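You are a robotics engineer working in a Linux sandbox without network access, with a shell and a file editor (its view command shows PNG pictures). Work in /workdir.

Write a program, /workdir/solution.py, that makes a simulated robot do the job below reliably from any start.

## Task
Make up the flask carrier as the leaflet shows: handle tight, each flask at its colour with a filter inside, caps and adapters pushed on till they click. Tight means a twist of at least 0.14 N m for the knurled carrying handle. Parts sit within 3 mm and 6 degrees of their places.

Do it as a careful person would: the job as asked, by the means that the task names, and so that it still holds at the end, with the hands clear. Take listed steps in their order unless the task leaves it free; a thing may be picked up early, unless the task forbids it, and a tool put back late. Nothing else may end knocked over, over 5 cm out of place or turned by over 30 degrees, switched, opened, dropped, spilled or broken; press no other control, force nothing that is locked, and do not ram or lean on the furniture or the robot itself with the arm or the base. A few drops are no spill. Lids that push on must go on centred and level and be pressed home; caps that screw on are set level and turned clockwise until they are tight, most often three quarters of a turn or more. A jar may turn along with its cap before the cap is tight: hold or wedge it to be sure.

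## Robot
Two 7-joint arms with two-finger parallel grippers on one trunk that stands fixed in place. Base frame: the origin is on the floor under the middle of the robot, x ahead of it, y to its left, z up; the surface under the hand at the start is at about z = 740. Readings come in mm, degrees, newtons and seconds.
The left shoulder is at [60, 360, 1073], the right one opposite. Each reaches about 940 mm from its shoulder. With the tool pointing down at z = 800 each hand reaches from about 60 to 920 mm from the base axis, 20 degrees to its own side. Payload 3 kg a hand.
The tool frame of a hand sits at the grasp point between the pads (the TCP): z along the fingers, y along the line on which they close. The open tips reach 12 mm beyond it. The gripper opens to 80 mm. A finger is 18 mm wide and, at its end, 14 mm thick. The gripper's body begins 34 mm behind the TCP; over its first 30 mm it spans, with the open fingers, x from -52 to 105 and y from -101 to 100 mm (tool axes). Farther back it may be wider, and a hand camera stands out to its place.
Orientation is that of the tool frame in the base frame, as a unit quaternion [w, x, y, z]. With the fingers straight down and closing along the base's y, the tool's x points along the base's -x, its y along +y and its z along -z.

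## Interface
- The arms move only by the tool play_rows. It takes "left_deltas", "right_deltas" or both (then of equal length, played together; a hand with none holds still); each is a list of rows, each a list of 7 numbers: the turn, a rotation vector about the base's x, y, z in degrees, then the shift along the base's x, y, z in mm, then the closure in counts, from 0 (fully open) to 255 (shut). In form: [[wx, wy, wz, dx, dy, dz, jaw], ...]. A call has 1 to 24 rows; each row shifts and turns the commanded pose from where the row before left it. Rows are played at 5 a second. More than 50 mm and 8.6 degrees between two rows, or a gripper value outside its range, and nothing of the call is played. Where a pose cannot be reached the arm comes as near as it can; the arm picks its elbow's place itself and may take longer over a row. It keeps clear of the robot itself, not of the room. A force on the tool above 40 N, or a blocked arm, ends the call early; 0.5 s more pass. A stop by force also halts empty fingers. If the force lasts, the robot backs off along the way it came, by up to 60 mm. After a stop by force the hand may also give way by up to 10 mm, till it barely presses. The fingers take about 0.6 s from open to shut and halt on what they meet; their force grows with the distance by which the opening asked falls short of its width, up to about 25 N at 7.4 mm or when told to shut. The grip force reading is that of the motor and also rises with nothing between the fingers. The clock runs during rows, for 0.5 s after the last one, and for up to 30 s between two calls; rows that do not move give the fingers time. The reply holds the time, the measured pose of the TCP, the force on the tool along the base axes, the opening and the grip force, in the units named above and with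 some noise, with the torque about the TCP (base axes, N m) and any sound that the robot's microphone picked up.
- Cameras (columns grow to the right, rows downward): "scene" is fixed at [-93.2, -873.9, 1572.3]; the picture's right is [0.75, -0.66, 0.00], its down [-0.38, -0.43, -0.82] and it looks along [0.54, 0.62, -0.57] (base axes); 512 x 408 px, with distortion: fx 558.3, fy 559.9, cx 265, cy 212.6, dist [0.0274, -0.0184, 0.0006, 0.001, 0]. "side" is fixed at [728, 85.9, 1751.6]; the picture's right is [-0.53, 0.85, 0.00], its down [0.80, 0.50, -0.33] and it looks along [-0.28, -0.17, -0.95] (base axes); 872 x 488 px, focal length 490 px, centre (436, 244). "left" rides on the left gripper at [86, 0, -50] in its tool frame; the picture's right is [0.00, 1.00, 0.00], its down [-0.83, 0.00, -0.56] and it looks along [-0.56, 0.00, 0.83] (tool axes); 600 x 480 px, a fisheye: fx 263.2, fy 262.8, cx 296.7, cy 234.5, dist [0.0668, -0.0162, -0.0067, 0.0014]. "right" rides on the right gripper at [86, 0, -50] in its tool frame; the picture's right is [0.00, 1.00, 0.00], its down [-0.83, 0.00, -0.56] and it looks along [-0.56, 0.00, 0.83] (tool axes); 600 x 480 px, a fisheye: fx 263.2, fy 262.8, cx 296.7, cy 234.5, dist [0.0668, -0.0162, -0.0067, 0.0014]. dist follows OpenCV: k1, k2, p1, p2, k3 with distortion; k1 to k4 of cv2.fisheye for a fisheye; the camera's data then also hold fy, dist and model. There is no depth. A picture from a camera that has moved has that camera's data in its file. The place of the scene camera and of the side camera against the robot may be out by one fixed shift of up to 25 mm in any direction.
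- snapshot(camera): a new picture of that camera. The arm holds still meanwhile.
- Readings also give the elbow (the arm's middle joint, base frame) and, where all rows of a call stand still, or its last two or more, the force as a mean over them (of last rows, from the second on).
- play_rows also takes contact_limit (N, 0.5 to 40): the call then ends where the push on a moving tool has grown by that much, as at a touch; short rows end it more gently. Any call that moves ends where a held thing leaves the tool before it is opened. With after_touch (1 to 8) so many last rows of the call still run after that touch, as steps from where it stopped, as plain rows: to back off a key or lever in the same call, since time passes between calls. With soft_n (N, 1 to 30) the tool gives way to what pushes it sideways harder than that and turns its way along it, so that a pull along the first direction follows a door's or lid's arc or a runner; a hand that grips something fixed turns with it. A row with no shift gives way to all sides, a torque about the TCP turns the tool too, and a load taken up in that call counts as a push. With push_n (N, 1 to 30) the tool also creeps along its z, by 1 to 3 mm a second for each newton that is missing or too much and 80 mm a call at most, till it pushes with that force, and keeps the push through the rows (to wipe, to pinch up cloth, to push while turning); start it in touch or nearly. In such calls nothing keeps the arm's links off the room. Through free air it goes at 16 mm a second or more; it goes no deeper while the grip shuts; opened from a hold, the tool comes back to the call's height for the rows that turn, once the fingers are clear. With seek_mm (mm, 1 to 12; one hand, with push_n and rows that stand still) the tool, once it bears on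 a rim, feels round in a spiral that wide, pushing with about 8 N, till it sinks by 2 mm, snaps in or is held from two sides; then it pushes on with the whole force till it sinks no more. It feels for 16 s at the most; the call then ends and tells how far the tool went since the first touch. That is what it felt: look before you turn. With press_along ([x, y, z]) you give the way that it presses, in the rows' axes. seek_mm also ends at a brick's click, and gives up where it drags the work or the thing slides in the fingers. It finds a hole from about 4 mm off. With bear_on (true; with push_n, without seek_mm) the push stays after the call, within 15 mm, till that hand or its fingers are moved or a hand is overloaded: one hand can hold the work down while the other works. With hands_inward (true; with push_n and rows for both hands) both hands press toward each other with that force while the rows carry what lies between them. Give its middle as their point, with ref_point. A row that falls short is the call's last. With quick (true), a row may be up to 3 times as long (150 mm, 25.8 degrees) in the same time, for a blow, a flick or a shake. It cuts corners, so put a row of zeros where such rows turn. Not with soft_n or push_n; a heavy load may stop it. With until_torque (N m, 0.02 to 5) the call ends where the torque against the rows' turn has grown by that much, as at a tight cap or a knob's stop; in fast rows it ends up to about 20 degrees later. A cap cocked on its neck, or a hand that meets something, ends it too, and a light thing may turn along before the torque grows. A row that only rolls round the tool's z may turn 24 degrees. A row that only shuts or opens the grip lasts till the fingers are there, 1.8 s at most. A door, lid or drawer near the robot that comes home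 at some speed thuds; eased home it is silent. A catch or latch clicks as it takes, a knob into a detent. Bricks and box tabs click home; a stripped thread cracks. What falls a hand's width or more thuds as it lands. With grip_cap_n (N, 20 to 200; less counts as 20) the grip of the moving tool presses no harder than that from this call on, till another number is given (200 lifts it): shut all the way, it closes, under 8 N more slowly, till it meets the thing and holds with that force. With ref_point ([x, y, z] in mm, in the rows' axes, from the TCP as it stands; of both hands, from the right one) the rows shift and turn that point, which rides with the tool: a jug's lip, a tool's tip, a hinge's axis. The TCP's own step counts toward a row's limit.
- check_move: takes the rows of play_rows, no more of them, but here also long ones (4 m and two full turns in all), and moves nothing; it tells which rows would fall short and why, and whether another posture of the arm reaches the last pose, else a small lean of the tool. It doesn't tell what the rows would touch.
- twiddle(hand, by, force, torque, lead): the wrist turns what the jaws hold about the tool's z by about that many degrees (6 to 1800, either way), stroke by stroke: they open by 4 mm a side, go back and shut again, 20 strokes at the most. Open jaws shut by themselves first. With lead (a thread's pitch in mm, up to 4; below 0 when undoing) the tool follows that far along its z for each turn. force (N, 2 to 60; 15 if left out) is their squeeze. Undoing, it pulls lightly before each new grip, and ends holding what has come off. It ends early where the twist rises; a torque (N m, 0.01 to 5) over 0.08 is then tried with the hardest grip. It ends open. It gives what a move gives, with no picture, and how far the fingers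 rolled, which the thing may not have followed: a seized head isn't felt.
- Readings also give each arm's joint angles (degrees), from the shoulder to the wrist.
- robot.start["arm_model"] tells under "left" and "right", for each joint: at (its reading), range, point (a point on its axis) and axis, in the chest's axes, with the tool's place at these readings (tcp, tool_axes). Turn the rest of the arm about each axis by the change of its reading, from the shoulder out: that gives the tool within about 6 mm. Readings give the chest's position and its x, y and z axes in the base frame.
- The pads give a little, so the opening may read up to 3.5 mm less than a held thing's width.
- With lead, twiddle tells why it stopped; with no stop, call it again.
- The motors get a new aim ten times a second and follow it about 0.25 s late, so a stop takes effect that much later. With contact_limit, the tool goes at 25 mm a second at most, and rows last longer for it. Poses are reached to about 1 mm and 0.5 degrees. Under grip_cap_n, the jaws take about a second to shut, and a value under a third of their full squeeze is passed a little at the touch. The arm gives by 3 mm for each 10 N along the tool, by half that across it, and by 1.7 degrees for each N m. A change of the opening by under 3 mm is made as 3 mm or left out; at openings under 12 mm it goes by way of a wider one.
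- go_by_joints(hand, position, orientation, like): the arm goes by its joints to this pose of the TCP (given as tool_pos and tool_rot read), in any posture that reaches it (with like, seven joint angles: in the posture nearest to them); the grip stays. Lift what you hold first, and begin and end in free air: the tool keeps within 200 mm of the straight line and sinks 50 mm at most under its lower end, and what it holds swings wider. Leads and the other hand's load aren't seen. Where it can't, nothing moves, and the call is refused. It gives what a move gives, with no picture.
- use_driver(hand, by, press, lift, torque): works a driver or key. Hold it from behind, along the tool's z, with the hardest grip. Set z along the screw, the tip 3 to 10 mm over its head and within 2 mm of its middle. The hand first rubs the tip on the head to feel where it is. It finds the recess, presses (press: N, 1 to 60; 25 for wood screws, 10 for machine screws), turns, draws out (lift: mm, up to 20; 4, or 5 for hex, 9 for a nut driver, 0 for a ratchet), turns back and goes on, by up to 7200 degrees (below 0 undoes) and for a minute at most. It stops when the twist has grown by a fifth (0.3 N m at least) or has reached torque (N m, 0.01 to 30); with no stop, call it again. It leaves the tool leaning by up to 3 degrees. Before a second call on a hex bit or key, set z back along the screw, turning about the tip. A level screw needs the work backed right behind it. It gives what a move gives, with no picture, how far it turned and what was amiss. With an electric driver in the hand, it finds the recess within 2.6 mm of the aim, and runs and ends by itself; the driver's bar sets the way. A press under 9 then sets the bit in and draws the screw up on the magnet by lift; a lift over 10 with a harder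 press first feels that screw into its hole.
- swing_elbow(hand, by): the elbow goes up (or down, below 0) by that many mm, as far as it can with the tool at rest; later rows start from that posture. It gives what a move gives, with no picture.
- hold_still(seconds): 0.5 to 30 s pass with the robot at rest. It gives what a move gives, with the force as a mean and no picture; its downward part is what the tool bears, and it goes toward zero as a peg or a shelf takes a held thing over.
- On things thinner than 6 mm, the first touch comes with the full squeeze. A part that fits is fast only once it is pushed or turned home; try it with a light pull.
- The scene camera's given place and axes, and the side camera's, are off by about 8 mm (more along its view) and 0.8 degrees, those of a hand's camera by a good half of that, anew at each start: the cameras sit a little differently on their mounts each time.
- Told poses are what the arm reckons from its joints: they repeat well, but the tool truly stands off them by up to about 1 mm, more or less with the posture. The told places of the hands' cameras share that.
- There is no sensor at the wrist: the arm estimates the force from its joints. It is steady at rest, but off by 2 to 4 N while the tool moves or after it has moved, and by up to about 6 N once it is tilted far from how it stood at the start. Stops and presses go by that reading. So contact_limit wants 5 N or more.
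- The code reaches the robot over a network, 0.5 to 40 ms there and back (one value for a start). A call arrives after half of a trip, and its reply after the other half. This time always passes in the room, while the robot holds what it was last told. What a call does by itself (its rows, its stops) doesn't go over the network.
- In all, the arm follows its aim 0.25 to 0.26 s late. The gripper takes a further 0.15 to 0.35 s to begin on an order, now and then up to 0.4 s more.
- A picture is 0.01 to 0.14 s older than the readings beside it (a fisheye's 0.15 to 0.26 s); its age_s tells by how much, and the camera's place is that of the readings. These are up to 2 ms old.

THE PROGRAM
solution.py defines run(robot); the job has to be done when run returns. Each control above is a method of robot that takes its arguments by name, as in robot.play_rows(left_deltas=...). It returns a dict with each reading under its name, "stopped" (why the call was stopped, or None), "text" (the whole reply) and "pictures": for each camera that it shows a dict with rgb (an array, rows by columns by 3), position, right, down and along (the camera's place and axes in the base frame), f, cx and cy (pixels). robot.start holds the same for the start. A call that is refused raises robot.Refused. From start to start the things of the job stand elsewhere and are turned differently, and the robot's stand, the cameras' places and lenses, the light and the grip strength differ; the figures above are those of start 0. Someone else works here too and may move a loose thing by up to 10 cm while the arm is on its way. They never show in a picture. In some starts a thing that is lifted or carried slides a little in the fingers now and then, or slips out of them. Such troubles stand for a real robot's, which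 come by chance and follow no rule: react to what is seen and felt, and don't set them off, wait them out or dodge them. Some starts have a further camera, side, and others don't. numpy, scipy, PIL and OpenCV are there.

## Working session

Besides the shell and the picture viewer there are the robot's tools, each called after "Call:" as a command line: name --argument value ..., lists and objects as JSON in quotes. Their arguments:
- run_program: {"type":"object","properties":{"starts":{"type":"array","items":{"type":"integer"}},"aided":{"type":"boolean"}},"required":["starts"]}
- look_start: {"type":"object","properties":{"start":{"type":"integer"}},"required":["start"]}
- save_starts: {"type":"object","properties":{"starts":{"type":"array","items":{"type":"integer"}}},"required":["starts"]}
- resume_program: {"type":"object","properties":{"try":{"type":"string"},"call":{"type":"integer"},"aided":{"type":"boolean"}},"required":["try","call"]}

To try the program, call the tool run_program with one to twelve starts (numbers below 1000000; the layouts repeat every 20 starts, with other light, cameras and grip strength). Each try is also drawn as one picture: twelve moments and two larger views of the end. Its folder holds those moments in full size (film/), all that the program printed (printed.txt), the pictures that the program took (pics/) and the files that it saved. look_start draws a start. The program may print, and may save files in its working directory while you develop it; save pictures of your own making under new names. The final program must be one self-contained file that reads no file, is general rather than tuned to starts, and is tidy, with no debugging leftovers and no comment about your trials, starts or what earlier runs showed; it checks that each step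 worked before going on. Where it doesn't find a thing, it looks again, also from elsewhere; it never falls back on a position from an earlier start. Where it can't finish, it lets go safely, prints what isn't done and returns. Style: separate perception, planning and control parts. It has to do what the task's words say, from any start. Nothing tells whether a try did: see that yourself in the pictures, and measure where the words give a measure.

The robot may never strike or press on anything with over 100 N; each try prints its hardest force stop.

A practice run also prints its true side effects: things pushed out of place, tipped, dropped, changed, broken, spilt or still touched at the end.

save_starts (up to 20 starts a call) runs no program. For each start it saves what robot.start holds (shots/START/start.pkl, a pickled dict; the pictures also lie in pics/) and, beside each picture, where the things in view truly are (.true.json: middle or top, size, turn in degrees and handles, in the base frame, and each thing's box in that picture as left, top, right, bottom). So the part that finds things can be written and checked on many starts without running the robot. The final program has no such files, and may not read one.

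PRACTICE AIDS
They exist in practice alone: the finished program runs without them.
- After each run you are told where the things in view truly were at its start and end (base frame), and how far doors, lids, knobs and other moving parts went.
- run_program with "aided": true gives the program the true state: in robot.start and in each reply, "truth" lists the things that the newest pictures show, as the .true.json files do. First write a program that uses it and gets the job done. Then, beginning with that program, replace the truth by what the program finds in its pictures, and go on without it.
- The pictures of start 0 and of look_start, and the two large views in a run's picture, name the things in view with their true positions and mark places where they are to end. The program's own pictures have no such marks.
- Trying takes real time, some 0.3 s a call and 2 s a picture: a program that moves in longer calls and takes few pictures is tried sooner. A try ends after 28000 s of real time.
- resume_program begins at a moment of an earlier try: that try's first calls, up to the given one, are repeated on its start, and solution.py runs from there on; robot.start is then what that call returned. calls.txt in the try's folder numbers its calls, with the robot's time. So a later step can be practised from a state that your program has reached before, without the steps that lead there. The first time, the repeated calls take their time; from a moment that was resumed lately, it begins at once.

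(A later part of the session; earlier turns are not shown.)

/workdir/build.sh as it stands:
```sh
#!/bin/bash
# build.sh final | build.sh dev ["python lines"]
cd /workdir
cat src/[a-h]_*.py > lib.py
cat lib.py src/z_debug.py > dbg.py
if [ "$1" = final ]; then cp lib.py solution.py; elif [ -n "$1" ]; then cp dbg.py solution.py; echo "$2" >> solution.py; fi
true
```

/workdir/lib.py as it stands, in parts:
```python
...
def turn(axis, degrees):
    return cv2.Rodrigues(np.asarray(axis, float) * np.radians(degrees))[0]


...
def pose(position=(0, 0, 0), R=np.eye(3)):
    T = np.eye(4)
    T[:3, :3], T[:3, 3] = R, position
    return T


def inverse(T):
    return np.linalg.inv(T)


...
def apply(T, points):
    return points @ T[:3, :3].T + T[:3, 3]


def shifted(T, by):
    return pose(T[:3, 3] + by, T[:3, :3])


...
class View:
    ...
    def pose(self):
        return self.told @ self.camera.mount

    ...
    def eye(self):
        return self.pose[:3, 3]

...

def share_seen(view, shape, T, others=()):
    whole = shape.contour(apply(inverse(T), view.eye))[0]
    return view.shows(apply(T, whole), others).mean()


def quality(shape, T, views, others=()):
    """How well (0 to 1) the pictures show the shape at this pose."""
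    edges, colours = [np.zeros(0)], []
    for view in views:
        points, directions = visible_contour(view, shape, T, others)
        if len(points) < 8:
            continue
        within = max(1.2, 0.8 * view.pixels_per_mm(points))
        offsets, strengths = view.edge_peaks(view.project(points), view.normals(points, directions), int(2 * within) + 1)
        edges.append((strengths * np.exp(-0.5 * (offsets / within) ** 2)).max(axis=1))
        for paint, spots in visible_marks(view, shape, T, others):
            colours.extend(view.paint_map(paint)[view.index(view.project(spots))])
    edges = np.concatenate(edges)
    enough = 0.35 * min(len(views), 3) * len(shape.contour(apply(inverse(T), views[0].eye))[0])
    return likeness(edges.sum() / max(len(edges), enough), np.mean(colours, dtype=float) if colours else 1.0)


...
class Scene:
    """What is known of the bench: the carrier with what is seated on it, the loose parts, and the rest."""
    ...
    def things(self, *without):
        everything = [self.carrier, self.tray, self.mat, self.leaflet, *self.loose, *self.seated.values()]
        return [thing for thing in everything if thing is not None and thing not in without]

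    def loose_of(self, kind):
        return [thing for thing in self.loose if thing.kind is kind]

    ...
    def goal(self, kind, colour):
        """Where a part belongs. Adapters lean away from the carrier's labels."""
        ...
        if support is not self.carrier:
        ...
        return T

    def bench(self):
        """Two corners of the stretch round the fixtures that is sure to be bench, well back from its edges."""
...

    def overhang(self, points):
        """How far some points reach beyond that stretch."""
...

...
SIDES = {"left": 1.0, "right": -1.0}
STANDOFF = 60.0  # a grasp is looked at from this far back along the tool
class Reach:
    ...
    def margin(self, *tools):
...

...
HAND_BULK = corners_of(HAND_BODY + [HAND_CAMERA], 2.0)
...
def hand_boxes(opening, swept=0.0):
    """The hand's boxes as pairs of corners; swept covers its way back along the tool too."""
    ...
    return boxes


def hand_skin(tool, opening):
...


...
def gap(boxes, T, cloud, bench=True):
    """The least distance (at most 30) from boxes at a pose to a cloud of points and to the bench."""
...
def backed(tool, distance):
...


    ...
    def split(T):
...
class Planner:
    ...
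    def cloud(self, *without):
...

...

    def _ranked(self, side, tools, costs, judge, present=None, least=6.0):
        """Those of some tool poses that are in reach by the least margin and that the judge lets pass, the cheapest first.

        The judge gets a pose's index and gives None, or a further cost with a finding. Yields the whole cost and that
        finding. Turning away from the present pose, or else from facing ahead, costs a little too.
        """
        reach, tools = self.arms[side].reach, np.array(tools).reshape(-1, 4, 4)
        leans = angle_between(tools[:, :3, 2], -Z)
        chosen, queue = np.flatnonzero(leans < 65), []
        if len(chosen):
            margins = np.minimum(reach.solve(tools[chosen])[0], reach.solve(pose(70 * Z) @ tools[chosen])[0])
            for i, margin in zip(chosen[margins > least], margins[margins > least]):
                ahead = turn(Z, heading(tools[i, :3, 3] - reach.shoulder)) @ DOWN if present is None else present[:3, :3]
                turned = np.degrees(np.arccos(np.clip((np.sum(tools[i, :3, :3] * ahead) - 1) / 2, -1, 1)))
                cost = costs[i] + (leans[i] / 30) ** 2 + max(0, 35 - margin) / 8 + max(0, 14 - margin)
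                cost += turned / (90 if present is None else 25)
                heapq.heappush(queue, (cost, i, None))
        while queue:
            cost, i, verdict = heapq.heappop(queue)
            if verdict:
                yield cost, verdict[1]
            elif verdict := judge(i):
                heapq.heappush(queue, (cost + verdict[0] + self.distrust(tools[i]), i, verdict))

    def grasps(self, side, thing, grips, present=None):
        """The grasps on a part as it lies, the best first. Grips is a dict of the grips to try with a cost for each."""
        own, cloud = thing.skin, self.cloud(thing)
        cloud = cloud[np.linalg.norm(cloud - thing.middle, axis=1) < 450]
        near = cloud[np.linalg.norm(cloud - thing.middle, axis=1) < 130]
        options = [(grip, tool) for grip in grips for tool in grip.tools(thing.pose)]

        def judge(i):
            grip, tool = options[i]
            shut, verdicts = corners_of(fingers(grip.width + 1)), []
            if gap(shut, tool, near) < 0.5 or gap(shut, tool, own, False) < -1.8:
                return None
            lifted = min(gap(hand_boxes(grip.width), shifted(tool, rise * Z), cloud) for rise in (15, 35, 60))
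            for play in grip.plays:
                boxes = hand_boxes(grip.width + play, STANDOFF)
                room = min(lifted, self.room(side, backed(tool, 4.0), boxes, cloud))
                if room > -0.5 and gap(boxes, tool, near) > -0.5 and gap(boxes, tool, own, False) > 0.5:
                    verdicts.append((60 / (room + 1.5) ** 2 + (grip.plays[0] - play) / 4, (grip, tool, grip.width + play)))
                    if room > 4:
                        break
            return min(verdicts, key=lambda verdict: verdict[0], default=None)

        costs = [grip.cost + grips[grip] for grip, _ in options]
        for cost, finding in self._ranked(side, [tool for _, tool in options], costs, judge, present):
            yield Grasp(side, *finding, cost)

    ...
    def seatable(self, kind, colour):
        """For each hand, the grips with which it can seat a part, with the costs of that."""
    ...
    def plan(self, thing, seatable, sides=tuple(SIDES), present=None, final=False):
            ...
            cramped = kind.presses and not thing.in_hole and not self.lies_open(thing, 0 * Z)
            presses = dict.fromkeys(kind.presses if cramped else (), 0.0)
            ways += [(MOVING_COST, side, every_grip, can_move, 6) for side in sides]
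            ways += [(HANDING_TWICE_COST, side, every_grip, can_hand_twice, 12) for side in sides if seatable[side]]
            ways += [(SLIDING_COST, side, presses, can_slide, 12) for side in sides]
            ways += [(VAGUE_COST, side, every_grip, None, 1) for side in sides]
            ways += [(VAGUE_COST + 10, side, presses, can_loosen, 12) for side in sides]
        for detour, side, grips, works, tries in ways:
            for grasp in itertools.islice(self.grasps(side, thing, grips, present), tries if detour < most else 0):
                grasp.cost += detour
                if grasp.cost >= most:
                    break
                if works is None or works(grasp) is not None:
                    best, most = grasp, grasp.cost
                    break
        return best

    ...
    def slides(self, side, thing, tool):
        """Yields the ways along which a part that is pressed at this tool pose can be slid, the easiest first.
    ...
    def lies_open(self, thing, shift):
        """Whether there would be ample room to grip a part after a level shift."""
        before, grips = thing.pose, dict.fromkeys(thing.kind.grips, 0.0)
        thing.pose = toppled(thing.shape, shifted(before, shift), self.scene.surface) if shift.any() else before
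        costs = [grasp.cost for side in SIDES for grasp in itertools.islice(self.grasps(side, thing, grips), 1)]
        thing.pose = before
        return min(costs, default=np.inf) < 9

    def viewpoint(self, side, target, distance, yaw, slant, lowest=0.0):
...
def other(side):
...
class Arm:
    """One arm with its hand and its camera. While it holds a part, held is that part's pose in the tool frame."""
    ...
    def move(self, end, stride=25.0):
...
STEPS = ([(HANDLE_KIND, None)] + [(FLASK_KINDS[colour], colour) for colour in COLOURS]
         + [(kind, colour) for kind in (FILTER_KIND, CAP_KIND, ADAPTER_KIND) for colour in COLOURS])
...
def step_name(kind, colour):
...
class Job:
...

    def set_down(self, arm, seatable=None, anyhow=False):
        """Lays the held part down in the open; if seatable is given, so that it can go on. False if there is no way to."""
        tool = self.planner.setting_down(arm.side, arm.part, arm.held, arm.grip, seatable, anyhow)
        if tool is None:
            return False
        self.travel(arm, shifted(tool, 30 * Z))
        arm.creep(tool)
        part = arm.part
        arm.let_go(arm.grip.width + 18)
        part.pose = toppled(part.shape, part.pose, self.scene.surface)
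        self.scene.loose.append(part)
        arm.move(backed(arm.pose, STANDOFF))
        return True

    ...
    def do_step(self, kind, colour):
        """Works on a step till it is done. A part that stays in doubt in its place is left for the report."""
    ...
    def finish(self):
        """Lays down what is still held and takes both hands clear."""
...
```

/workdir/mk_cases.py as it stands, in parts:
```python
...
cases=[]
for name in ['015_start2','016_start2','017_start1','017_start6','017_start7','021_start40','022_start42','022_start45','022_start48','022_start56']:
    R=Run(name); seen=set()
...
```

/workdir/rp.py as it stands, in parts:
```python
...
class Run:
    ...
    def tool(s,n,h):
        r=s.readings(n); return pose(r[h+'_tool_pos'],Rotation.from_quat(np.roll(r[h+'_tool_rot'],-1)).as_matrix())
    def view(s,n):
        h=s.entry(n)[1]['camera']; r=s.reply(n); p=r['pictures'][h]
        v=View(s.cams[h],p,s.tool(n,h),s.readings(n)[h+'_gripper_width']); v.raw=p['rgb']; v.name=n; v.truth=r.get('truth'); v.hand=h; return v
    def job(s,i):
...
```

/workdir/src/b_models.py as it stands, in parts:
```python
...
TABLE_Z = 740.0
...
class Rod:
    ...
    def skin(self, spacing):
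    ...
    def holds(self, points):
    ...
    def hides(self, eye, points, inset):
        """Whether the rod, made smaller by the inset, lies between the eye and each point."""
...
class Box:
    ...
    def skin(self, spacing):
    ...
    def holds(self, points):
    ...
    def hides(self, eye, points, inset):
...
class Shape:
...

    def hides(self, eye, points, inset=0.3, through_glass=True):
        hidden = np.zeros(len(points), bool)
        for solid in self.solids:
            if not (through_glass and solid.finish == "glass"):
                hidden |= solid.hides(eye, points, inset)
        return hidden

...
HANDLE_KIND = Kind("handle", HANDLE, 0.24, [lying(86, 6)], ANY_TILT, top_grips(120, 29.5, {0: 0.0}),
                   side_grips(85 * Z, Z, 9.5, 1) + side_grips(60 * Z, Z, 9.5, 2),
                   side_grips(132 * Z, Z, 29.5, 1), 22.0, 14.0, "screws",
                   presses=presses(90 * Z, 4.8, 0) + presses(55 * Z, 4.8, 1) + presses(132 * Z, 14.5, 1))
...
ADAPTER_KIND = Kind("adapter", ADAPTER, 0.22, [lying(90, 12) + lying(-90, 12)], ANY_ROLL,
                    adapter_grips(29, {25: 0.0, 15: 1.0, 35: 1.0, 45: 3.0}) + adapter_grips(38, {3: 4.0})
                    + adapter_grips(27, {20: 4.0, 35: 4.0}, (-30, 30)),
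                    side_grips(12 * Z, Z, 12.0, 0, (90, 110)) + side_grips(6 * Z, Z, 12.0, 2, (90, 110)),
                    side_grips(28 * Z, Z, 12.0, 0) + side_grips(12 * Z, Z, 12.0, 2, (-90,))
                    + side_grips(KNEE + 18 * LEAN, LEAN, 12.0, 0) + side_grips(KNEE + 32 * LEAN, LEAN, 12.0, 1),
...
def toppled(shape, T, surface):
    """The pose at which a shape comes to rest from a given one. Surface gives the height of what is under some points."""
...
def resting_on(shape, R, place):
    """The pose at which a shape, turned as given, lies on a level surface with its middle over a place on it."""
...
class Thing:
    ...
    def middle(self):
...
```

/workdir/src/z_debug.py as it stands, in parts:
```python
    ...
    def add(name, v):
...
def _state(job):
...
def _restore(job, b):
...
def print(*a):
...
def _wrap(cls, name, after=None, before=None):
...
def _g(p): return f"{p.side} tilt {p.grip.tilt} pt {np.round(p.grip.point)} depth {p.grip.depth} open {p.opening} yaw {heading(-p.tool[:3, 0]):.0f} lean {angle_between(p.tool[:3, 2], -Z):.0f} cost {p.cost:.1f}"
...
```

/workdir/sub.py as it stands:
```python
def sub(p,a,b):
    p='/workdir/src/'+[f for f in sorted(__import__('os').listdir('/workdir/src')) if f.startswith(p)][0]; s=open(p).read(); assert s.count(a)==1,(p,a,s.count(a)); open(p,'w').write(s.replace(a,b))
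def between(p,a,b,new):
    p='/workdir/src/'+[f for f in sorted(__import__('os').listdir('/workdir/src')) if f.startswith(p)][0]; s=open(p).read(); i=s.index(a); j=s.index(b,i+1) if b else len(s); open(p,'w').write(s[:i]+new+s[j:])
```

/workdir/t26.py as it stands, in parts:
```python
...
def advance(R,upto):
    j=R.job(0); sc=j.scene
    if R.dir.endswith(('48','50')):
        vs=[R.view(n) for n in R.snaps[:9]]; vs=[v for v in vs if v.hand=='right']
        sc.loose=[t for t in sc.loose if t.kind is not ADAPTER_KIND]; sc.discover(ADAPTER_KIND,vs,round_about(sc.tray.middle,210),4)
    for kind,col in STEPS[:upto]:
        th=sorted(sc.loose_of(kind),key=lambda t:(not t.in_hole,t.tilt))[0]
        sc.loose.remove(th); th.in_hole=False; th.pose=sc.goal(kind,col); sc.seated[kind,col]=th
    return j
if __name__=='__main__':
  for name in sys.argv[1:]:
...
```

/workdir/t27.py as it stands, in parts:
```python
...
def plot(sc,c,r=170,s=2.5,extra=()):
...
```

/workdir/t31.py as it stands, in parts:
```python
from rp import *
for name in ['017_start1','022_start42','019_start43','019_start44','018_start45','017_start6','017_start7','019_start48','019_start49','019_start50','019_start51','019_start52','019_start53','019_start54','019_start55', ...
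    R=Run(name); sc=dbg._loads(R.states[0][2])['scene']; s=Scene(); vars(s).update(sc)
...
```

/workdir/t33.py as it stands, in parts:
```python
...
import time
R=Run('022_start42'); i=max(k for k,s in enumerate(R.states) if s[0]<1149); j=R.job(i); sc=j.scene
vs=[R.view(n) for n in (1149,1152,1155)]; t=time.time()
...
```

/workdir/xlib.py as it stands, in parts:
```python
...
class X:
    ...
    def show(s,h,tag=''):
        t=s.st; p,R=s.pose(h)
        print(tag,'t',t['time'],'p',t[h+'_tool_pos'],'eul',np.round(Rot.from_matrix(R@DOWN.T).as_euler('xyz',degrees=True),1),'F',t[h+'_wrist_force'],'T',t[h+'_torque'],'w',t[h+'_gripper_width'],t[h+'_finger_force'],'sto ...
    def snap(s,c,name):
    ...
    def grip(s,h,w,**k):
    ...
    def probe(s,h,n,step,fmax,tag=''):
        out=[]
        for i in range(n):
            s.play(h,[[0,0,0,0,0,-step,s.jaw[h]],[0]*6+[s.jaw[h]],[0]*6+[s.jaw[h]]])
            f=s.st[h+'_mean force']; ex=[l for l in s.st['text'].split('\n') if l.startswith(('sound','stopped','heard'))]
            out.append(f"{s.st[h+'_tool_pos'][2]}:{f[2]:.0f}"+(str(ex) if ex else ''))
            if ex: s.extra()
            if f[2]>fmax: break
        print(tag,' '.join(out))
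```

```bash
cd /workdir && cat > e2.py <<'EOF'
from sub import *
sub('b_','def hides(self, eye, points, inset=0.3, through_glass=True):','def hides(self, eye, points, inset=0.3):')
sub('b_','if not (through_glass and solid.finish == "glass"):','if solid.finish != "glass":')
between('c_','def share_seen(','def quality(','')
EOF
python3 e2.py; ./build.sh; cat > mock.py <<'EOF'
"""kinematic mock with perfect perception: python mock.py <first step> <seed|-1> names..."""
from rp import *
import time, types, copy
from t26 import advance
class World:
    Refused=Refused
    def __init__(s,R,job,out):
        s.start=R.start; s.out=out; s.job=job; s.T={h:job.arms[h].pose for h in SIDES}; s.w={h:80. for h in SIDES}; s.hold={h:None for h in SIDES}; s.t=0; s.n=0; s.warned=set(); s.rng=np.random.default_rng(1)
        sc=job.scene; s.sc=Scene(); s.sc.carrier,s.sc.tray,s.sc.mat,s.sc.leaflet=sc.carrier,sc.tray,sc.mat,sc.leaflet
        s.sc.loose=[copy.copy(t) for t in sc.loose+list(sc.seated.values())]; s.fixed=set(s.sc.loose[len(sc.loose):]); s.quiet=False
    def say(s,*a): s.out.append(f'  t{s.t:.0f} '+' '.join(map(str,a)))
    def warn(s,key,*a):
        if key not in s.warned: s.warned.add(key); s.say('!!!',key,*a)
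    def reply(s):
        r=dict(stopped=None,text='')
        for h in SIDES: r.update({h+'_tool_pos':s.T[h][:3,3],h+'_tool_rot':np.roll(Rotation.from_matrix(s.T[h][:3,:3]).as_quat(),1),h+'_gripper_width':s.w[h],h+'_mean force':[0,0,0],h+'_finger_force':0})
        return r
    def check(s,h):
        T=s.T[h]; mine=s.hold[h] and s.hold[h][0]
        m=s.job.arms[h].reach.margin(T)
        if m<-3: s.warn(f'reach {h}',m,T[:3,3].round())
        if s.quiet: return
        for th in s.sc.things(mine):
            if np.linalg.norm(th.middle-T[:3,3])>th.shape.reach+200: continue
            nm=th.kind.name if th.kind else 'fixture'
            g=gap(hand_boxes(s.w[h]),T,th.skin,False)
            if g<-2.0: s.warn(f'hand {h} hits {nm}',round(g,1),T[:3,3].round())
            if mine and (th.kind or th is not s.sc.tray or not mine.in_hole) and th.holds(mine.skin+Z).sum()>3: s.warn(f'{mine.kind.name} hits {nm}',th.holds(mine.skin+Z).sum(),T[:3,3].round())
        g=gap(hand_boxes(s.w[h]),T,hand_skin(s.T[other(h)],s.w[other(h)]))
        if g<0: s.warn(f'hand {h} hits other hand or bench',g)
        if mine and mine.middle[0]<s.sc.bench()[0,0]-30 : s.warn('near edge',mine.middle.round())
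    def jaw(s,h,c):
        w=80*(1-c/255); T=s.T[h]
        if s.hold[h] and w>s.w[h]+1:
            th=s.hold[h][0]; s.hold[h]=None
            if not(s.hold[other(h)]) and th not in s.fixed: th.pose=toppled(th.shape,th.pose,s.sc.surface)
        if not s.hold[h] and c==255 and s.w[h]>1.5:
            for th in s.sc.loose:
                P=apply(inverse(T),th.skin); P=P[(abs(P[:,0])<9)&(abs(P[:,2]-2)<10)&(abs(P[:,1])<s.w[h]/2+1)]
                if len(P): s.hold[h]=(th,inverse(T)@th.pose); s.w[h]=min(np.ptp(P[:,1]),s.w[h]); s.w[h]=s.expect if abs(s.expect-s.w[h])<8 else s.w[h]; break
        if not s.hold[h]: s.w[h]=w
    def play_rows(s,**k):
        for h in SIDES:
            for row in k.get(h+'_deltas',()):
                assert np.linalg.norm(row[3:6])<=50 and np.linalg.norm(row[:3])<=8.6,row
                s.jaw(h,row[6]); s.t+=.2
                for _ in range(3):
                    s.T[h]=pose(s.T[h][:3,3]+np.array(row[3:6])/3,turn(row[:3],1/3)@s.T[h][:3,:3])
                    if s.hold[h]: s.hold[h][0].pose=s.T[h]@s.hold[h][1]
                    if any(row[:6]): s.check(h)
                if s.hold[h] and s.hold[h][0].middle[2]>900: s.hold[h][0].in_hole=False
        s.t+=.5; return s.reply()
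    def check_move(s,**k):
        for h in SIDES:
            T=s.T[h]; assert len(k.get(h+'_deltas',()))<=24
            for row in k.get(h+'_deltas',()):
                T=pose(T[:3,3]+row[3:6],turn(row[:3],1)@T[:3,:3])
                if s.job.arms[h].reach.margin(T)<-3: return dict(text=f'{h} hand would fall short')
        return dict(text='ok')
    def hold_still(s,**k): return s.reply()
    def go_by_joints(s,hand,position,orientation,like):
        s.say('unwind',hand); s.T[hand]=pose(position,Rotation.from_quat(np.roll(orientation,-1)).as_matrix()); return s.reply()
    def near(s,thing):
        c=[t for t in s.sc.loose if t.kind is thing.kind and np.linalg.norm(t.middle-thing.middle)<30]
        return min(c,key=lambda t:np.linalg.norm(t.middle-thing.middle)) if c else None
W=None
def _confirm(sc,th,*a):
    t=W.near(th)
    if t: th.pose=t.pose.copy()
    return bool(t)
def _discover(sc,kind,views,corners,total,*a):
    for t in W.sc.loose:
        if t.kind is kind and t not in W.fixed and (t.middle[:2]>corners[0]).all() and (t.middle[:2]<corners[1]).all() and all(np.linalg.norm(t.middle-o.middle)>10 for o in sc.loose) and len(sc.loose_of(kind))<total: sc.loose.append(copy.copy(t))
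Scene.confirm=Scene.confirm_held=Scene.confirm_seated=_confirm; Scene.discover=_discover
Scene.confirm_carrier=Scene.confirm_support=lambda *a:True
Arm.look=lambda a:None
def _lower(a,depth,entry,lowest,force):
    W.quiet=True; a.move(shifted(a.pose,-depth*Z)); W.quiet=False; W.fixed.add(W.hold[a.side][0]); return 0.,True
Arm.lower=_lower
def _screw(a): a.part=None; return True
Arm.screw_down=_screw
def _slide(a,tool,steps):
    th=min(W.sc.loose,key=lambda t:np.linalg.norm(t.skin-tool[:3,3],axis=1).min()); way=np.sum(steps,axis=0); a.move(backed(tool,STANDOFF))
    for ang in (W.rng.normal(0,15),0):
        T=toppled(th.shape,pose(tool[:3,3]+way,turn(Z,ang))@pose(-tool[:3,3])@th.pose,W.sc.surface)
        if all(o.holds(apply(T,th.shape.skin)+Z).sum()<3 for o in W.sc.things(th)): break
    th.pose=T; W.T[a.side]=shifted(backed(tool,STANDOFF),way); a.link.readings=W.reply(); W.t+=15; W.say('slid',way,'to',th.middle.round()); return way
Arm.slide=_slide
dbg._wrap(Arm,'take',lambda a,r,dt,p,g:W.say('took',p.middle.round(),dbg._g(g)),lambda a,p,g:setattr(W,'expect',g.grip.width))
dbg._wrap(Job,'set_down',lambda j,r,dt,*a,**k:r and W.say('set down',j.scene.loose[-1].middle.round()))
dbg.print=lambda *a:W.say('>>',*a)
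def scatter(sc,kind,rng,p=0.8):
    for th in sc.loose_of(kind):
        if rng.random()>p: continue
        for _ in range(200):
            R=turn(Z,rng.uniform(0,360))@(turn(Y,rng.choice([90,-90]))@turn(Z,rng.choice([0,0,0,0,0,0,90,-90])) if kind in(ADAPTER_KIND,HANDLE_KIND) or rng.random()<LIE else np.eye(3))
            c=th.middle[:2]+rng.uniform(-90,90,2); T=resting_on(th.shape,R,np.array([*c,TABLE_Z+40])); T=toppled(th.shape,T,sc.surface); t=Thing(th.shape,T,kind)
            if sc.overhang(t.skin)<35 and cKDTree(t.skin).query(np.vstack([o.skin for o in sc.things(th) if o.kind or o is sc.leaflet]))[0].min()>3 and sc.carrier.holds(t.skin).sum()<2 and (kind is ADAPTER_KIND or t.tilt<25 or t.tilt>80) and t.skin[:,2].min()<750:
                th.pose,th.in_hole=T,False; break
LIE=0
def one(args):
    global W
    name,first,last,seed=args; R=Run(name); j=advance(R,first); sc=j.scene; out=[]; t0=time.process_time()
    j.done=set(sc.seated); j.fastened=set(j.done)
    if seed>=0:
        rng=np.random.default_rng([seed,int(name[-2:].strip('t'))])
        for kind in dict(STEPS[first:last]): scatter(sc,kind,rng)
    W=World(R,j,out); j.link.robot=W; j.link.readings=W.reply(); ok='OK'
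    try:
        for step in STEPS[first:last]:
            n=len(out); j.do_step(*step); W.warned.clear()
            if len(out)-n==1 and '!!!' not in out[-1]: out.pop()
            elif len(out)>n: out.insert(n,' '+step_name(*step))
    except Setback as e: ok='FAILED '+str(e)
    j.finish()
    return '\n'.join([f'== {name} seed {seed}: {ok} t {W.t:.0f} cpu {time.process_time()-t0:.0f}']+out)
ALL=['017_start1','022_start42','019_start43','019_start44','018_start45','017_start6','017_start7','019_start48','019_start49','019_start50','019_start51','019_start52','019_start53','019_start54','019_start55','019_start56','018_start40']
if __name__=='__main__':
    from multiprocessing import Pool
    cv2.setNumThreads(1)
    first,last=map(int,sys.argv[1].split(':'))
    with Pool(2) as p:
        for s in p.imap(one,[(n,first,last,int(sd)) for sd in sys.argv[2].split(',') for n in sys.argv[3:] or ALL]): print(s,flush=True)
EOF
sed -i "s/    if R.dir.endswith(('48','50')):/    if False:/" t26.py
python3 - <<'EOF'
import sys; sys.path.insert(0,'/workdir')
from rp import *
for n in ['019_start48','019_start50','022_start48']:
    sc=Run(n).job(0).scene; print(n,[(t.middle.round(),t.in_hole) for t in sc.loose_of(ADAPTER_KIND)])
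EOF
```

```text
019_start48 [(array([ 743., -247.,  789.]), True), (array([ 681., -247.,  789.]), True), (array([ 681., -162.,  788.]), True), (array([852., -86., 752.]), False)]
019_start50 [(array([ 481., -246.,  789.]), True), (array([ 543., -162.,  789.]), True), (array([ 481., -163.,  789.]), True)]
022_start48 [(array([ 742., -246.,  789.]), True), (array([ 680., -247.,  789.]), True), (array([ 680., -162.,  789.]), True), (array([ 778., -154.,  751.]), False)]
```

```bash
cd /workdir && sed -i "s/    if False:/    if R.dir.endswith('019_start50'):/" t26.py && sed -i "s/'019_start48'/'022_start48'/" mock.py && export OMP_NUM_THREADS=1 && time timeout 570 python3 mock.py 13:17 -1 022_start48 019_start56 022_start42 019_start50 2>&1 | cut -c1-170
```

```text
== 022_start48 seed -1: OK t 177 cpu 63
 adapter at green
  t87 slid [  40. -176.    0.] to [ 817. -332.  748.]
  t106 took [ 817. -332.  748.] right tilt 90 pt [ 0.  0. 12.] depth 7.5 open 30.0 yaw -29 lean 0 cost 32.6
  t116 set down [576. -58. 748.]
  t131 took [576. -58. 748.] left tilt 90 pt [ 0.  0. 12.] depth 7.5 open 30.0 yaw 45 lean 0 cost 16.5
  t154 took [ 585.   14. 1016.] right tilt 25 pt [ 0.  0. 44.] depth 0.0 open 26.0 yaw 146 lean 46 cost 5.7
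== 019_start56 seed -1: OK t 207 cpu 46
 adapter at yellow
  t74 took [ 609. -224.  753.] right tilt 110 pt [0. 0. 6.] depth 4 open 19.0 yaw 42 lean 3 cost 27.4
  t91 took [ 562.   -7. 1018.] left tilt 15 pt [ 0.  0. 43.] depth 0.0 open 26.0 yaw -12 lean 60 cost 4.9
 adapter at green
  t139 slid [ 8. 48.  0.] to [ 722. -192.  748.]
  t163 took [ 722. -192.  748.] right tilt 90 pt [ 0.  0. 12.] depth 7.5 open 30.0 yaw 28 lean 0 cost 16.6
  t180 took [ 559.   -6. 1011.] left tilt 25 pt [ 0.  0. 44.] depth 0.0 open 26.0 yaw -4 lean 50 cost 4.7
== 022_start42 seed -1: OK t 240 cpu 49
 adapter at blue
  t35 took [ 808. -238.  748.] right tilt 90 pt [ 0.  0. 12.] depth 7.5 open 19.0 yaw 121 lean 3 cost 28.3
  t55 took [ 583.   -3. 1008.] left tilt -15 pt [ 0.  0. 43.] depth 0.0 open 26.0 yaw 177 lean 57 cost 10.2
 adapter at yellow
  t87 !!! hand right hits other hand or bench -0.15042346592781541
  t89 took [ 779. -374.  750.] right tilt -90 pt [ 0. 23. 70.] depth 6 open 24.0 yaw 15 lean 12 cost 35.9
  t98 set down [ 571. -307.  754.]
  t109 took [ 571. -307.  754.] right tilt 90 pt [ 0.  0. 12.] depth 7.5 open 30.0 yaw -90 lean 0 cost 19.7
  t132 took [ 589.    3. 1016.] left tilt -3 pt [ 0.  0. 50.] depth 0.0 open 26.0 yaw -155 lean 45 cost 15.3
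 adapter at green
  t176 slid [ 0. 48.  0.] to [ 723. -176.  748.]
  t197 took [ 723. -176.  748.] right tilt 90 pt [ 0.  0. 12.] depth 7.5 open 30.0 yaw 37 lean 0 cost 24.8
  t217 took [ 589.    3. 1016.] left tilt -3 pt [ 0.  0. 50.] depth 0.0 open 26.0 yaw -155 lean 45 cost 20.3
== 019_start50 seed -1: FAILED the adapter at red could not be put in place t 371 cpu 17
  t183 >> adapter at red: it was not found
  t368 >> adapter at red: it was not found
real	1m37.899s
user	2m49.493s
sys	0m7.710s
```

```bash
cd /workdir && python3 - <<'EOF'
s=open('mock.py').read()
s=s.replace("Scene.confirm=Scene.confirm_held","_real=Scene.discover\nScene.confirm=Scene.confirm_held")
s=s.replace("j=advance(R,first); sc=j.scene;","Scene.discover=_real; j=advance(R,first); Scene.discover=_discover; sc=j.scene;")
s=s.replace("if g<0: s.warn(f'hand {h} hits other hand","if g<-1: s.warn(f'hand {h} hits other hand")
s=s.replace("if len(out)-n==1 and '!!!' not in out[-1]: out.pop()","if all('took' in o for o in out[n:]) and len(out)-n<=2: del out[n:]")
s=s.replace("W.say('took',p.middle.round(),dbg._g(g))","W.say('took',p.middle.round(),g.side,g.grip.tilt,g.grip.point.round(),f'cost {g.cost:.0f}')")
open('mock.py','w').write(s)
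EOF
export OMP_NUM_THREADS=1; (python3 mock.py 13:17 0 > m0.txt 2>&1 &) ; sleep 575; cut -c1-150 m0.txt
```

```text
== 017_start1 seed 0: OK t 184 cpu 26
 adapter at yellow
  t91 took [ 694. -331.  767.] right 110 [ 0.  0. 12.] cost 17
  t91 !!! adapter hits fixture 6 [ 678. -361.  782.]
  t109 took [ 508.   -9. 1033.] left -15 [ 0.  0. 43.] cost 11
== 022_start42 seed 0: OK t 223 cpu 57
 adapter at yellow
  t62 took [ 669. -222.  753.] right 90 [ 0. 23. 70.] cost 35
  t79 set down [551.  63. 748.]
  t99 took [551.  63. 748.] left 90 [ 0.  0. 12.] cost 18
  t119 took [ 556.    6. 1028.] right 25 [ 0.  0. 44.] cost 5
 adapter at green
  t162 slid [-32.  80.   0.] to [ 794. -155.  748.]
  t181 took [ 794. -155.  748.] right 90 [ 0.  0. 12.] cost 31
  t200 took [ 589.    3. 1016.] left -3 [ 0.  0. 50.] cost 20
== 019_start43 seed 0: OK t 229 cpu 49
 adapter at green
  t156 took [ 611. -160.  748.] right 90 [ 0. 23. 70.] cost 33
  t156 !!! adapter hits fixture 4 [ 586. -160.  758.]
  t171 set down [476.  84. 748.]
  t182 took [476.  84. 748.] right 90 [ 0.  0. 12.] cost 16
  t199 took [ 510.   -6. 1007.] left 25 [ 0.  0. 44.] cost 6
== 019_start44 seed 0: OK t 211 cpu 26
 adapter at green
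  t145 took [ 720. -133.  748.] right 90 [ 0.  0. 28.] cost 31
  t154 set down [ 462. -207.  754.]
  t172 took [ 462. -207.  754.] left 90 [ 0.  0. 12.] cost 17
  t189 took [ 510.    6. 1007.] right 25 [ 0.  0. 44.] cost 4
== 018_start45 seed 0: OK t 177 cpu 17
 adapter at green
  t138 took [ 694. -120.  751.] right 90 [0. 0. 6.] cost 26
  t138 !!! adapter hits fixture 6 [ 654. -105.  756.]
  t156 took [ 579.   -5. 1015.] left -3 [ 0.  0. 50.] cost 13
== 017_start6 seed 0: OK t 301 cpu 135
 adapter at blue
  t38 took [ 631. -189.  748.] right -90 [ 0. 13. 60.] cost 31
  t49 set down [ 553. -198.  748.]
  t62 took [ 553. -198.  748.] right 90 [ 0.  0. 12.] cost 17
  t83 took [ 485.   -6. 1028.] left 25 [ 0.  0. 44.] cost 5
 adapter at yellow
  t118 took [ 735. -442.  748.] right -90 [ 0. 13. 60.] cost 31
  t130 set down [ 563. -198.  748.]
  t147 took [ 563. -198.  748.] right 90 [ 0.  0. 12.] cost 19
  t168 took [ 510.   -6. 1007.] left 25 [ 0.  0. 44.] cost 4
 adapter at green
  t210 slid [-48.  56.   0.] to [ 646. -187.  748.]
  t231 took [ 646. -187.  748.] right 90 [ 0. 13. 60.] cost 31
  t241 set down [ 583. -198.  748.]
  t257 took [ 583. -198.  748.] right 90 [ 0.  0. 12.] cost 16
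  t279 took [ 484.    2. 1028.] left 25 [ 0.  0. 44.] cost 6
== 017_start7 seed 0: OK t 229 cpu 90
 adapter at yellow
  t85 took [652. -64. 748.] right -90 [ 0.  0. 28.] cost 28
  t99 set down [465. -42. 748.]
  t116 took [465. -42. 748.] left 90 [ 0.  0. 12.] cost 19
  t134 took [ 506.   -7. 1004.] right 3 [ 0.  0. 50.] cost 9
 adapter at green
  t163 took [ 520. -121.  751.] right -90 [ 0. 23. 70.] cost 31
  t171 set down [ 465. -202.  754.]
  t187 took [ 465. -202.  754.] left 90 [ 0.  0. 12.] cost 16
  t206 took [ 489.   14. 1016.] right 25 [ 0.  0. 44.] cost 7
== 022_start48 seed 0: FAILED the adapter at green could not be put in place t 279 cpu 177
 adapter at yellow
  t96 slid [-64.  40.   0.] to [589. -97. 748.]
  t114 took [589. -97. 748.] right -90 [ 0. 13. 60.] cost 31
  t122 set down [ 576. -198.  754.]
  t133 took [ 576. -198.  754.] right 90 [ 0.  0. 12.] cost 19
  t151 took [ 583.  -12. 1019.] left 15 [ 0.  0. 43.] cost 8
  t173 >> adapter at green: no way to take it was found
  t183 >> adapter at green: no way to take it was found
  t190 >> adapter at green: no way to take it was found
  t197 >> adapter at green: no way to take it was found
  t203 >> adapter at green: no way to take it was found
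  t210 >> adapter at green: no way to take it was found
  t216 >> adapter at green: no way to take it was found
  t223 >> adapter at green: no way to take it was found
  t230 >> adapter at green: no way to take it was found
  t236 >> adapter at green: no way to take it was found
  t243 >> adapter at green: no way to take it was found
  t249 >> adapter at green: no way to take it was found
  t256 >> adapter at green: no way to take it was found
  t263 >> adapter at green: no way to take it was found
  t269 >> adapter at green: no way to take it was found
  t276 >> adapter at green: no way to take it was found
```

```bash
cd /workdir && sleep 420; sed -n '/019_start49/,$p' m0.txt | uniq -f1 | cut -c1-150 | grep -v "took"; pgrep -f mock.py | wc -l
```

```text
3
```

```bash
cd /workdir && ps -eo pid,etime,time,rss,cmd | grep mock | grep -v grep; sleep 120; sed -n '/019_start49/,$p' m0.txt | uniq -f1 | cut -c1-150 | grep -v "took"
```

```text
(no output)
```

```bash
cd /workdir && pkill -f mock.py; sed -i 's/p.imap(one/p.imap_unordered(one/' mock.py && python3 - <<'EOF'
s=open('mock.py').read()
s=s.replace("dbg.print=lambda *a:W.say('>>',*a)","""def _print(*a):
    W.say('>>',*a); W.n+=1
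    if 'no way to take' in a[0] or W.n>7:
        raise Stop(a[0])
class Stop(Exception): pass
dbg.print=_print
def _slow(cls,name):
    dbg._wrap(cls,name,lambda s,r,dt,*a,**k:dt>25 and W.say('SLOW',name,round(dt)))
_slow(Planner,'plan')
def _before(j,k,c):
    pickle.dump(dbg._state(j),open(f'mk/{W.tag}.pkl','wb'))
    if time.process_time()-W.t0>400: raise Stop('cpu')
dbg._wrap(Job,'choose',before=_before)""")
s=s.replace("except Setback as e: ok=","except (Setback,Stop) as e: ok=").replace("    j.finish()\n","    if ok=='OK': j.finish()\n")
s=s.replace("W=World(R,j,out);","W=World(R,j,out); W.tag=f'{name}_{seed}'; W.t0=t0;")
open('mock.py','w').write(s)
EOF
mkdir -p mk; export OMP_NUM_THREADS=1; timeout 560 python3 mock.py 13:17 0 019_start49 022_start48 | cut -c1-150
```

```text
== 022_start48 seed 0: FAILED adapter at green: no way to take it was found t 173 cpu 94
 adapter at yellow
  t96 slid [-64.  40.   0.] to [589. -97. 748.]
  t114 took [589. -97. 748.] right -90 [ 0. 13. 60.] cost 31
  t122 set down [ 576. -198.  754.]
  t133 took [ 576. -198.  754.] right 90 [ 0.  0. 12.] cost 19
  t151 took [ 583.  -12. 1019.] left 15 [ 0.  0. 43.] cost 8
  t173 >> adapter at green: no way to take it was found
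== 019_start49 seed 0: FAILED cpu t 131 cpu 468
 adapter at red
  t0 SLOW plan 135
  t13 took [ 510. -330.  751.] right 90 [ 0.  0. 12.] cost 16
  t33 took [ 511.   -1. 1006.] left -15 [ 0.  0. 43.] cost 8
 adapter at blue
  t51 SLOW plan 121
  t66 took [ 620. -183.  760.] right 90 [ 0.  0. 12.] cost 17
  t86 took [ 509.    6. 1006.] left -15 [ 0.  0. 43.] cost 8
  t103 SLOW plan 181
  t119 took [ 727. -206.  748.] right -90 [ 0. 23. 70.] cost 31
  t131 set down [520.  87. 748.]
```

```bash
cd /workdir && cat > t35.py <<'EOF'
from t27 import *
import cProfile,pstats,time
ims=[]
def load(tag):
    R=Run(tag.rsplit('_',1)[0]); j=R.job(0); dbg._restore(j,pickle.load(open(f'mk/{tag}.pkl','rb'))); return j
if __name__=='__main__':
  for tag in sys.argv[1:]:
    j=load(tag); sc=j.scene; step=next(s for s in STEPS if s not in j.done and sc.loose_of(s[0])); k=step[0]
    seat=j.planner.seatable(*step); print(tag,step_name(*step),{s:len(d) for s,d in seat.items()},sc.bench().round())
    for th in sc.loose_of(k):
        print(' ',th.middle,th.tilt,th.pose[2,:3],th.skin[:,2].min(),th.skin[:,2].max())
        for s in SIDES:
            for nm,gs in (('grips',k.grips),('presses',k.presses)):
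                t=time.process_time(); g=list(itertools.islice(j.planner.grasps(s,th,dict.fromkeys(gs,0.)),12)); print('   ',s,nm,len(g),g and dbg._g(g[0]),f'{time.process_time()-t:.1f}s')
                if nm=='presses' and g:
                    t=time.process_time(); w=list(itertools.islice(j.planner.slides(s,th,g[0].tool),400)); print('      ways',len(w),max(x[1] for x in w),f'{time.process_time()-t:.1f}s')
        ims.append(plot(sc,th.middle,s=1.8))
  cv2.imwrite('v/a.png',np.hstack(ims))
EOF
python3 t35.py 022_start48_0 019_start49_0
```

```text
022_start48_0 adapter at green {'left': 0, 'right': 10} [[ 526. -428.]
 [ 884.  379.]]
  [ 772.5 -120.5  764.9] 83.41911803936232 [0.6 0.8 0.1] 739.9999999999998 789.8829682166768
    left grips 0 [] 0.1s
    left presses 0 [] 0.0s
    right grips 0 [] 0.3s
    right presses 2 right tilt 15 pt [ 0.  0. 25.] depth 0.0 open 1.0 yaw 90 lean 15 cost 57.6 1.6s
      ways 1 2.6804218777621123 0.1s
019_start49_0 adapter at yellow {'left': 6, 'right': 14} [[ 390. -483.]
 [ 785.  329.]]
  [ 547.9 -134.7  748. ] 64.65757776438079 [ 0.  -0.9  0.4] 739.9999999999999 767.9462056903934
    left grips 0 [] 9.6s
    left presses 1 left tilt 15 pt [ 0.  1. 46.] depth 0.0 open 1.0 yaw 110 lean 15 cost 14.9 6.0s
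      ways 28 9.596908082098793 0.7s
    right grips 0 [] 8.6s
    right presses 8 right tilt 15 pt [ 0.  1. 46.] depth 0.0 open 1.0 yaw 90 lean 15 cost 3.3 6.1s
      ways 48 20.727982577296178 0.9s
  [520.2  86.9 748. ] 90.00000000000001 [ 1.   0.1 -0. ] 740.0 759.4654894783066
    left grips 12 left tilt -90 pt [ 0. 13. 60.] depth 6 open 30.0 yaw -45 lean 5 cost 4.7 0.4s
    left presses 12 left tilt 0 pt [ 0.  1. 46.] depth 0.0 open 1.0 yaw -30 lean 0 cost 0.4 0.2s
      ways 388 77.3606186827277 1.5s
    right grips 10 right tilt -90 pt [ 0. 13. 60.] depth 6 open 30.0 yaw -45 lean 5 cost 5.6 0.4s
    right presses 12 right tilt 0 pt [ 0.  1. 46.] depth 0.0 open 1.0 yaw -50 lean 0 cost 1.3 0.8s
      ways 398 78.69330318120481 1.7s
```

View /workdir/v/a.png

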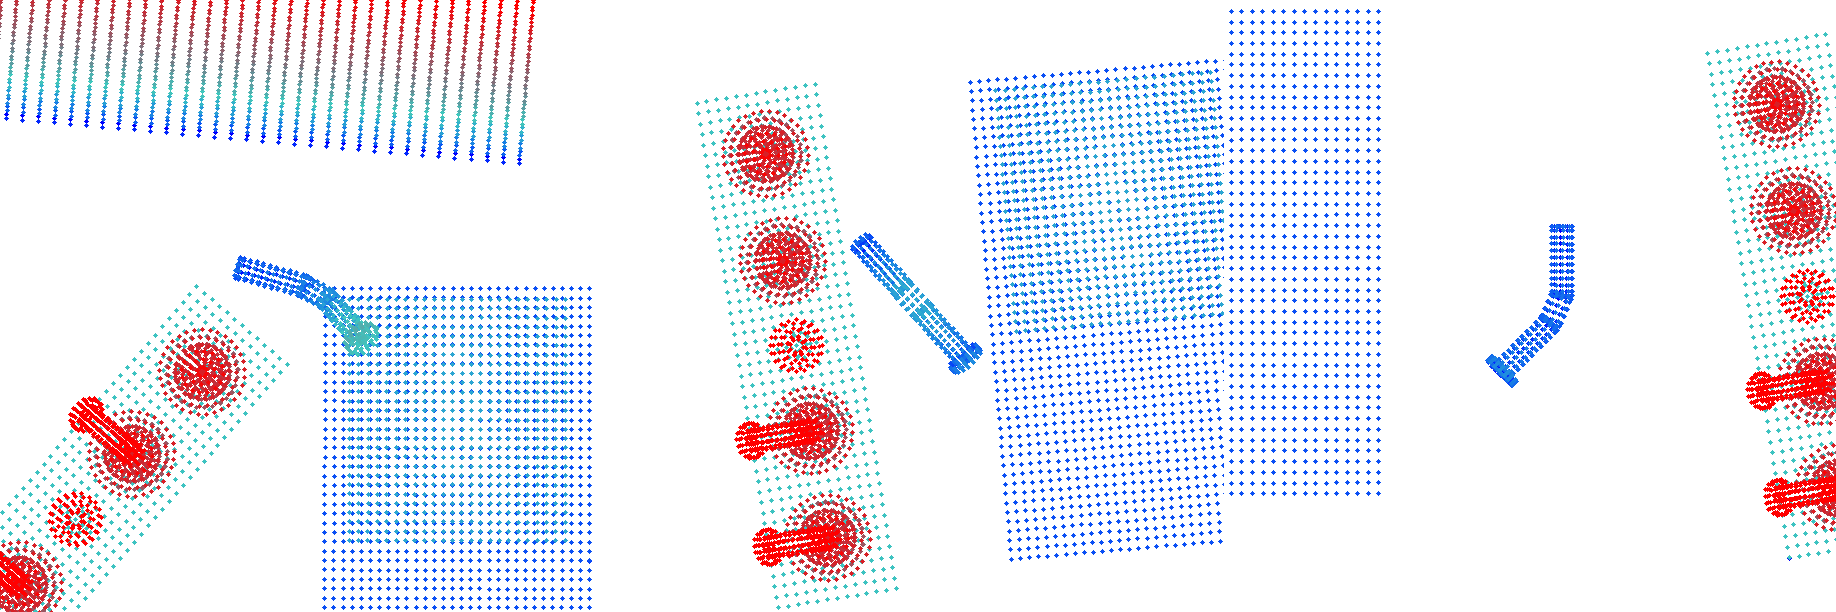

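```bash
cd /workdir && cat > e2.py <<'EOF'
from sub import *
sub('e_','def _ranked(self, side, tools, costs, judge, present=None, least=6.0):','def _ranked(self, side, tools, costs, judge, present=None, least=6.0, most=np.inf):')
sub('e_','''        finding. Turning away from the present pose, or else from facing ahead, costs a little too.''','''        finding, as long as it is below the most. Turning away from the present pose, or else from facing ahead, costs too.''')
sub('e_','''        while queue:
            cost, i, verdict = heapq.heappop(queue)''','''        while queue and queue[0][0] < most:
            cost, i, verdict = heapq.heappop(queue)''')
sub('e_','def grasps(self, side, thing, grips, present=None):','def grasps(self, side, thing, grips, present=None, most=np.inf):')
sub('e_','[tool for _, tool in options], costs, judge, present):','[tool for _, tool in options], costs, judge, present, most=most):')
sub('e_','''            if gap(shut, tool, near) < 0.5 or gap(shut, tool, own, False) < -1.8:
                return None
''','''            if gap(shut, tool, near) < 0.5 or gap(shut, tool, own, False) < -1.8 or gap(HAND_BULK, tool, cloud[::5]) < -0.5:
                return None
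''')
sub('e_','''            for grasp in itertools.islice(self.grasps(side, thing, grips, present), tries if detour < most else 0):
                grasp.cost += detour
                if grasp.cost >= most:
                    break
                if works is None or works(grasp) is not None:
                    best, most = grasp, grasp.cost
                    break
''','''            for grasp in itertools.islice(self.grasps(side, thing, grips, present, most - detour), tries * (detour < most)):
                if works is None or works(grasp) is not None:
                    grasp.cost += detour
                    best, most = grasp, grasp.cost
                    break
''')
sub('e_','''        costs = [grasp.cost for side in SIDES for grasp in itertools.islice(self.grasps(side, thing, grips), 1)]
        thing.pose = before
        return min(costs, default=np.inf) < 9
''','''        found = any(next(self.grasps(side, thing, grips, most=9.0), None) for side in SIDES)
        thing.pose = before
        return found
''')
EOF
python3 e2.py; ./build.sh; cat > t36.py <<'EOF'
import mock
from mock import *
Scene.discover=mock._real
def cost(j,th,grips=None):
    return min([g.cost for s in SIDES for g in itertools.islice(j.planner.grasps(s,th,dict.fromkeys(grips or th.kind.grips,0.),most=40),1)],default=99)
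def one(a):
    name,seed=a
    R=Run(name); j=advance(R,0); sc=j.scene; s=name; k=ADAPTER_KIND
    if seed>=0: scatter(sc,k,np.random.default_rng([seed,int(name[-2:].strip('t'))]))
    lying=[t for t in sc.loose_of(k) if not t.in_hole]; res={t:[] for t in lying}
    for n,(kind,col) in enumerate(STEPS):
        if n in (0,1,9,13):
            for t in lying: res[t].append(cost(j,t))
        ths=[t for t in sc.loose_of(kind) if t not in lying]
        if not ths: break
        th=ths[0]; sc.loose.remove(th); th.in_hole=False; th.pose=sc.goal(kind,col); sc.seated[kind,col]=th
    return s+' '+' | '.join(' '.join(f'{c:.0f}' for c in res[t]+[cost(j,t)]) for t in lying)
if __name__=='__main__':
    from multiprocessing import Pool
    cv2.setNumThreads(1)
    with Pool(2) as p:
        for s in p.imap(one,[(n,int(sys.argv[1])) for n in ALL]): print(s,flush=True)
EOF
export OMP_NUM_THREADS=1; echo "cost at start, after handle, after filters, after caps, at the end"; time timeout 570 python3 t36.py -1
```

```text
cost at start, after handle, after filters, after caps, at the end
017_start1 8 8 8 8 8 | 99 16 16 16 16 | 9 9 9 9 9
022_start42 15 7 7 7 7 | 99 10 10 10 10 | 99 99 99 99 99
019_start43 99 99 99 99 99
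019_start44 6 5 5 5 3
018_start45 
017_start6 9 9 9 9 8 | 7 7 7 7 7
017_start7 99 99 99 99 99
022_start48 99 99 99 99 99
019_start49 99 99 99 99 99
019_start50 6 6 6 6 6
019_start51 99 99 99 99 99 | 5 4 4 4 4 | 7 6 6 6 6
019_start52 
019_start53 99 99 99 99 99
019_start54 99 99 99 99 99
019_start55 99 99 99 99 99 | 17 5 5 5 5
019_start56 16 16 16 16 16 | 99 99 99 99 99
018_start40 11 7 7 7 7 | 99 99 99 99 9
real	0m42.568s
user	1m21.657s
sys	0m1.940s
```

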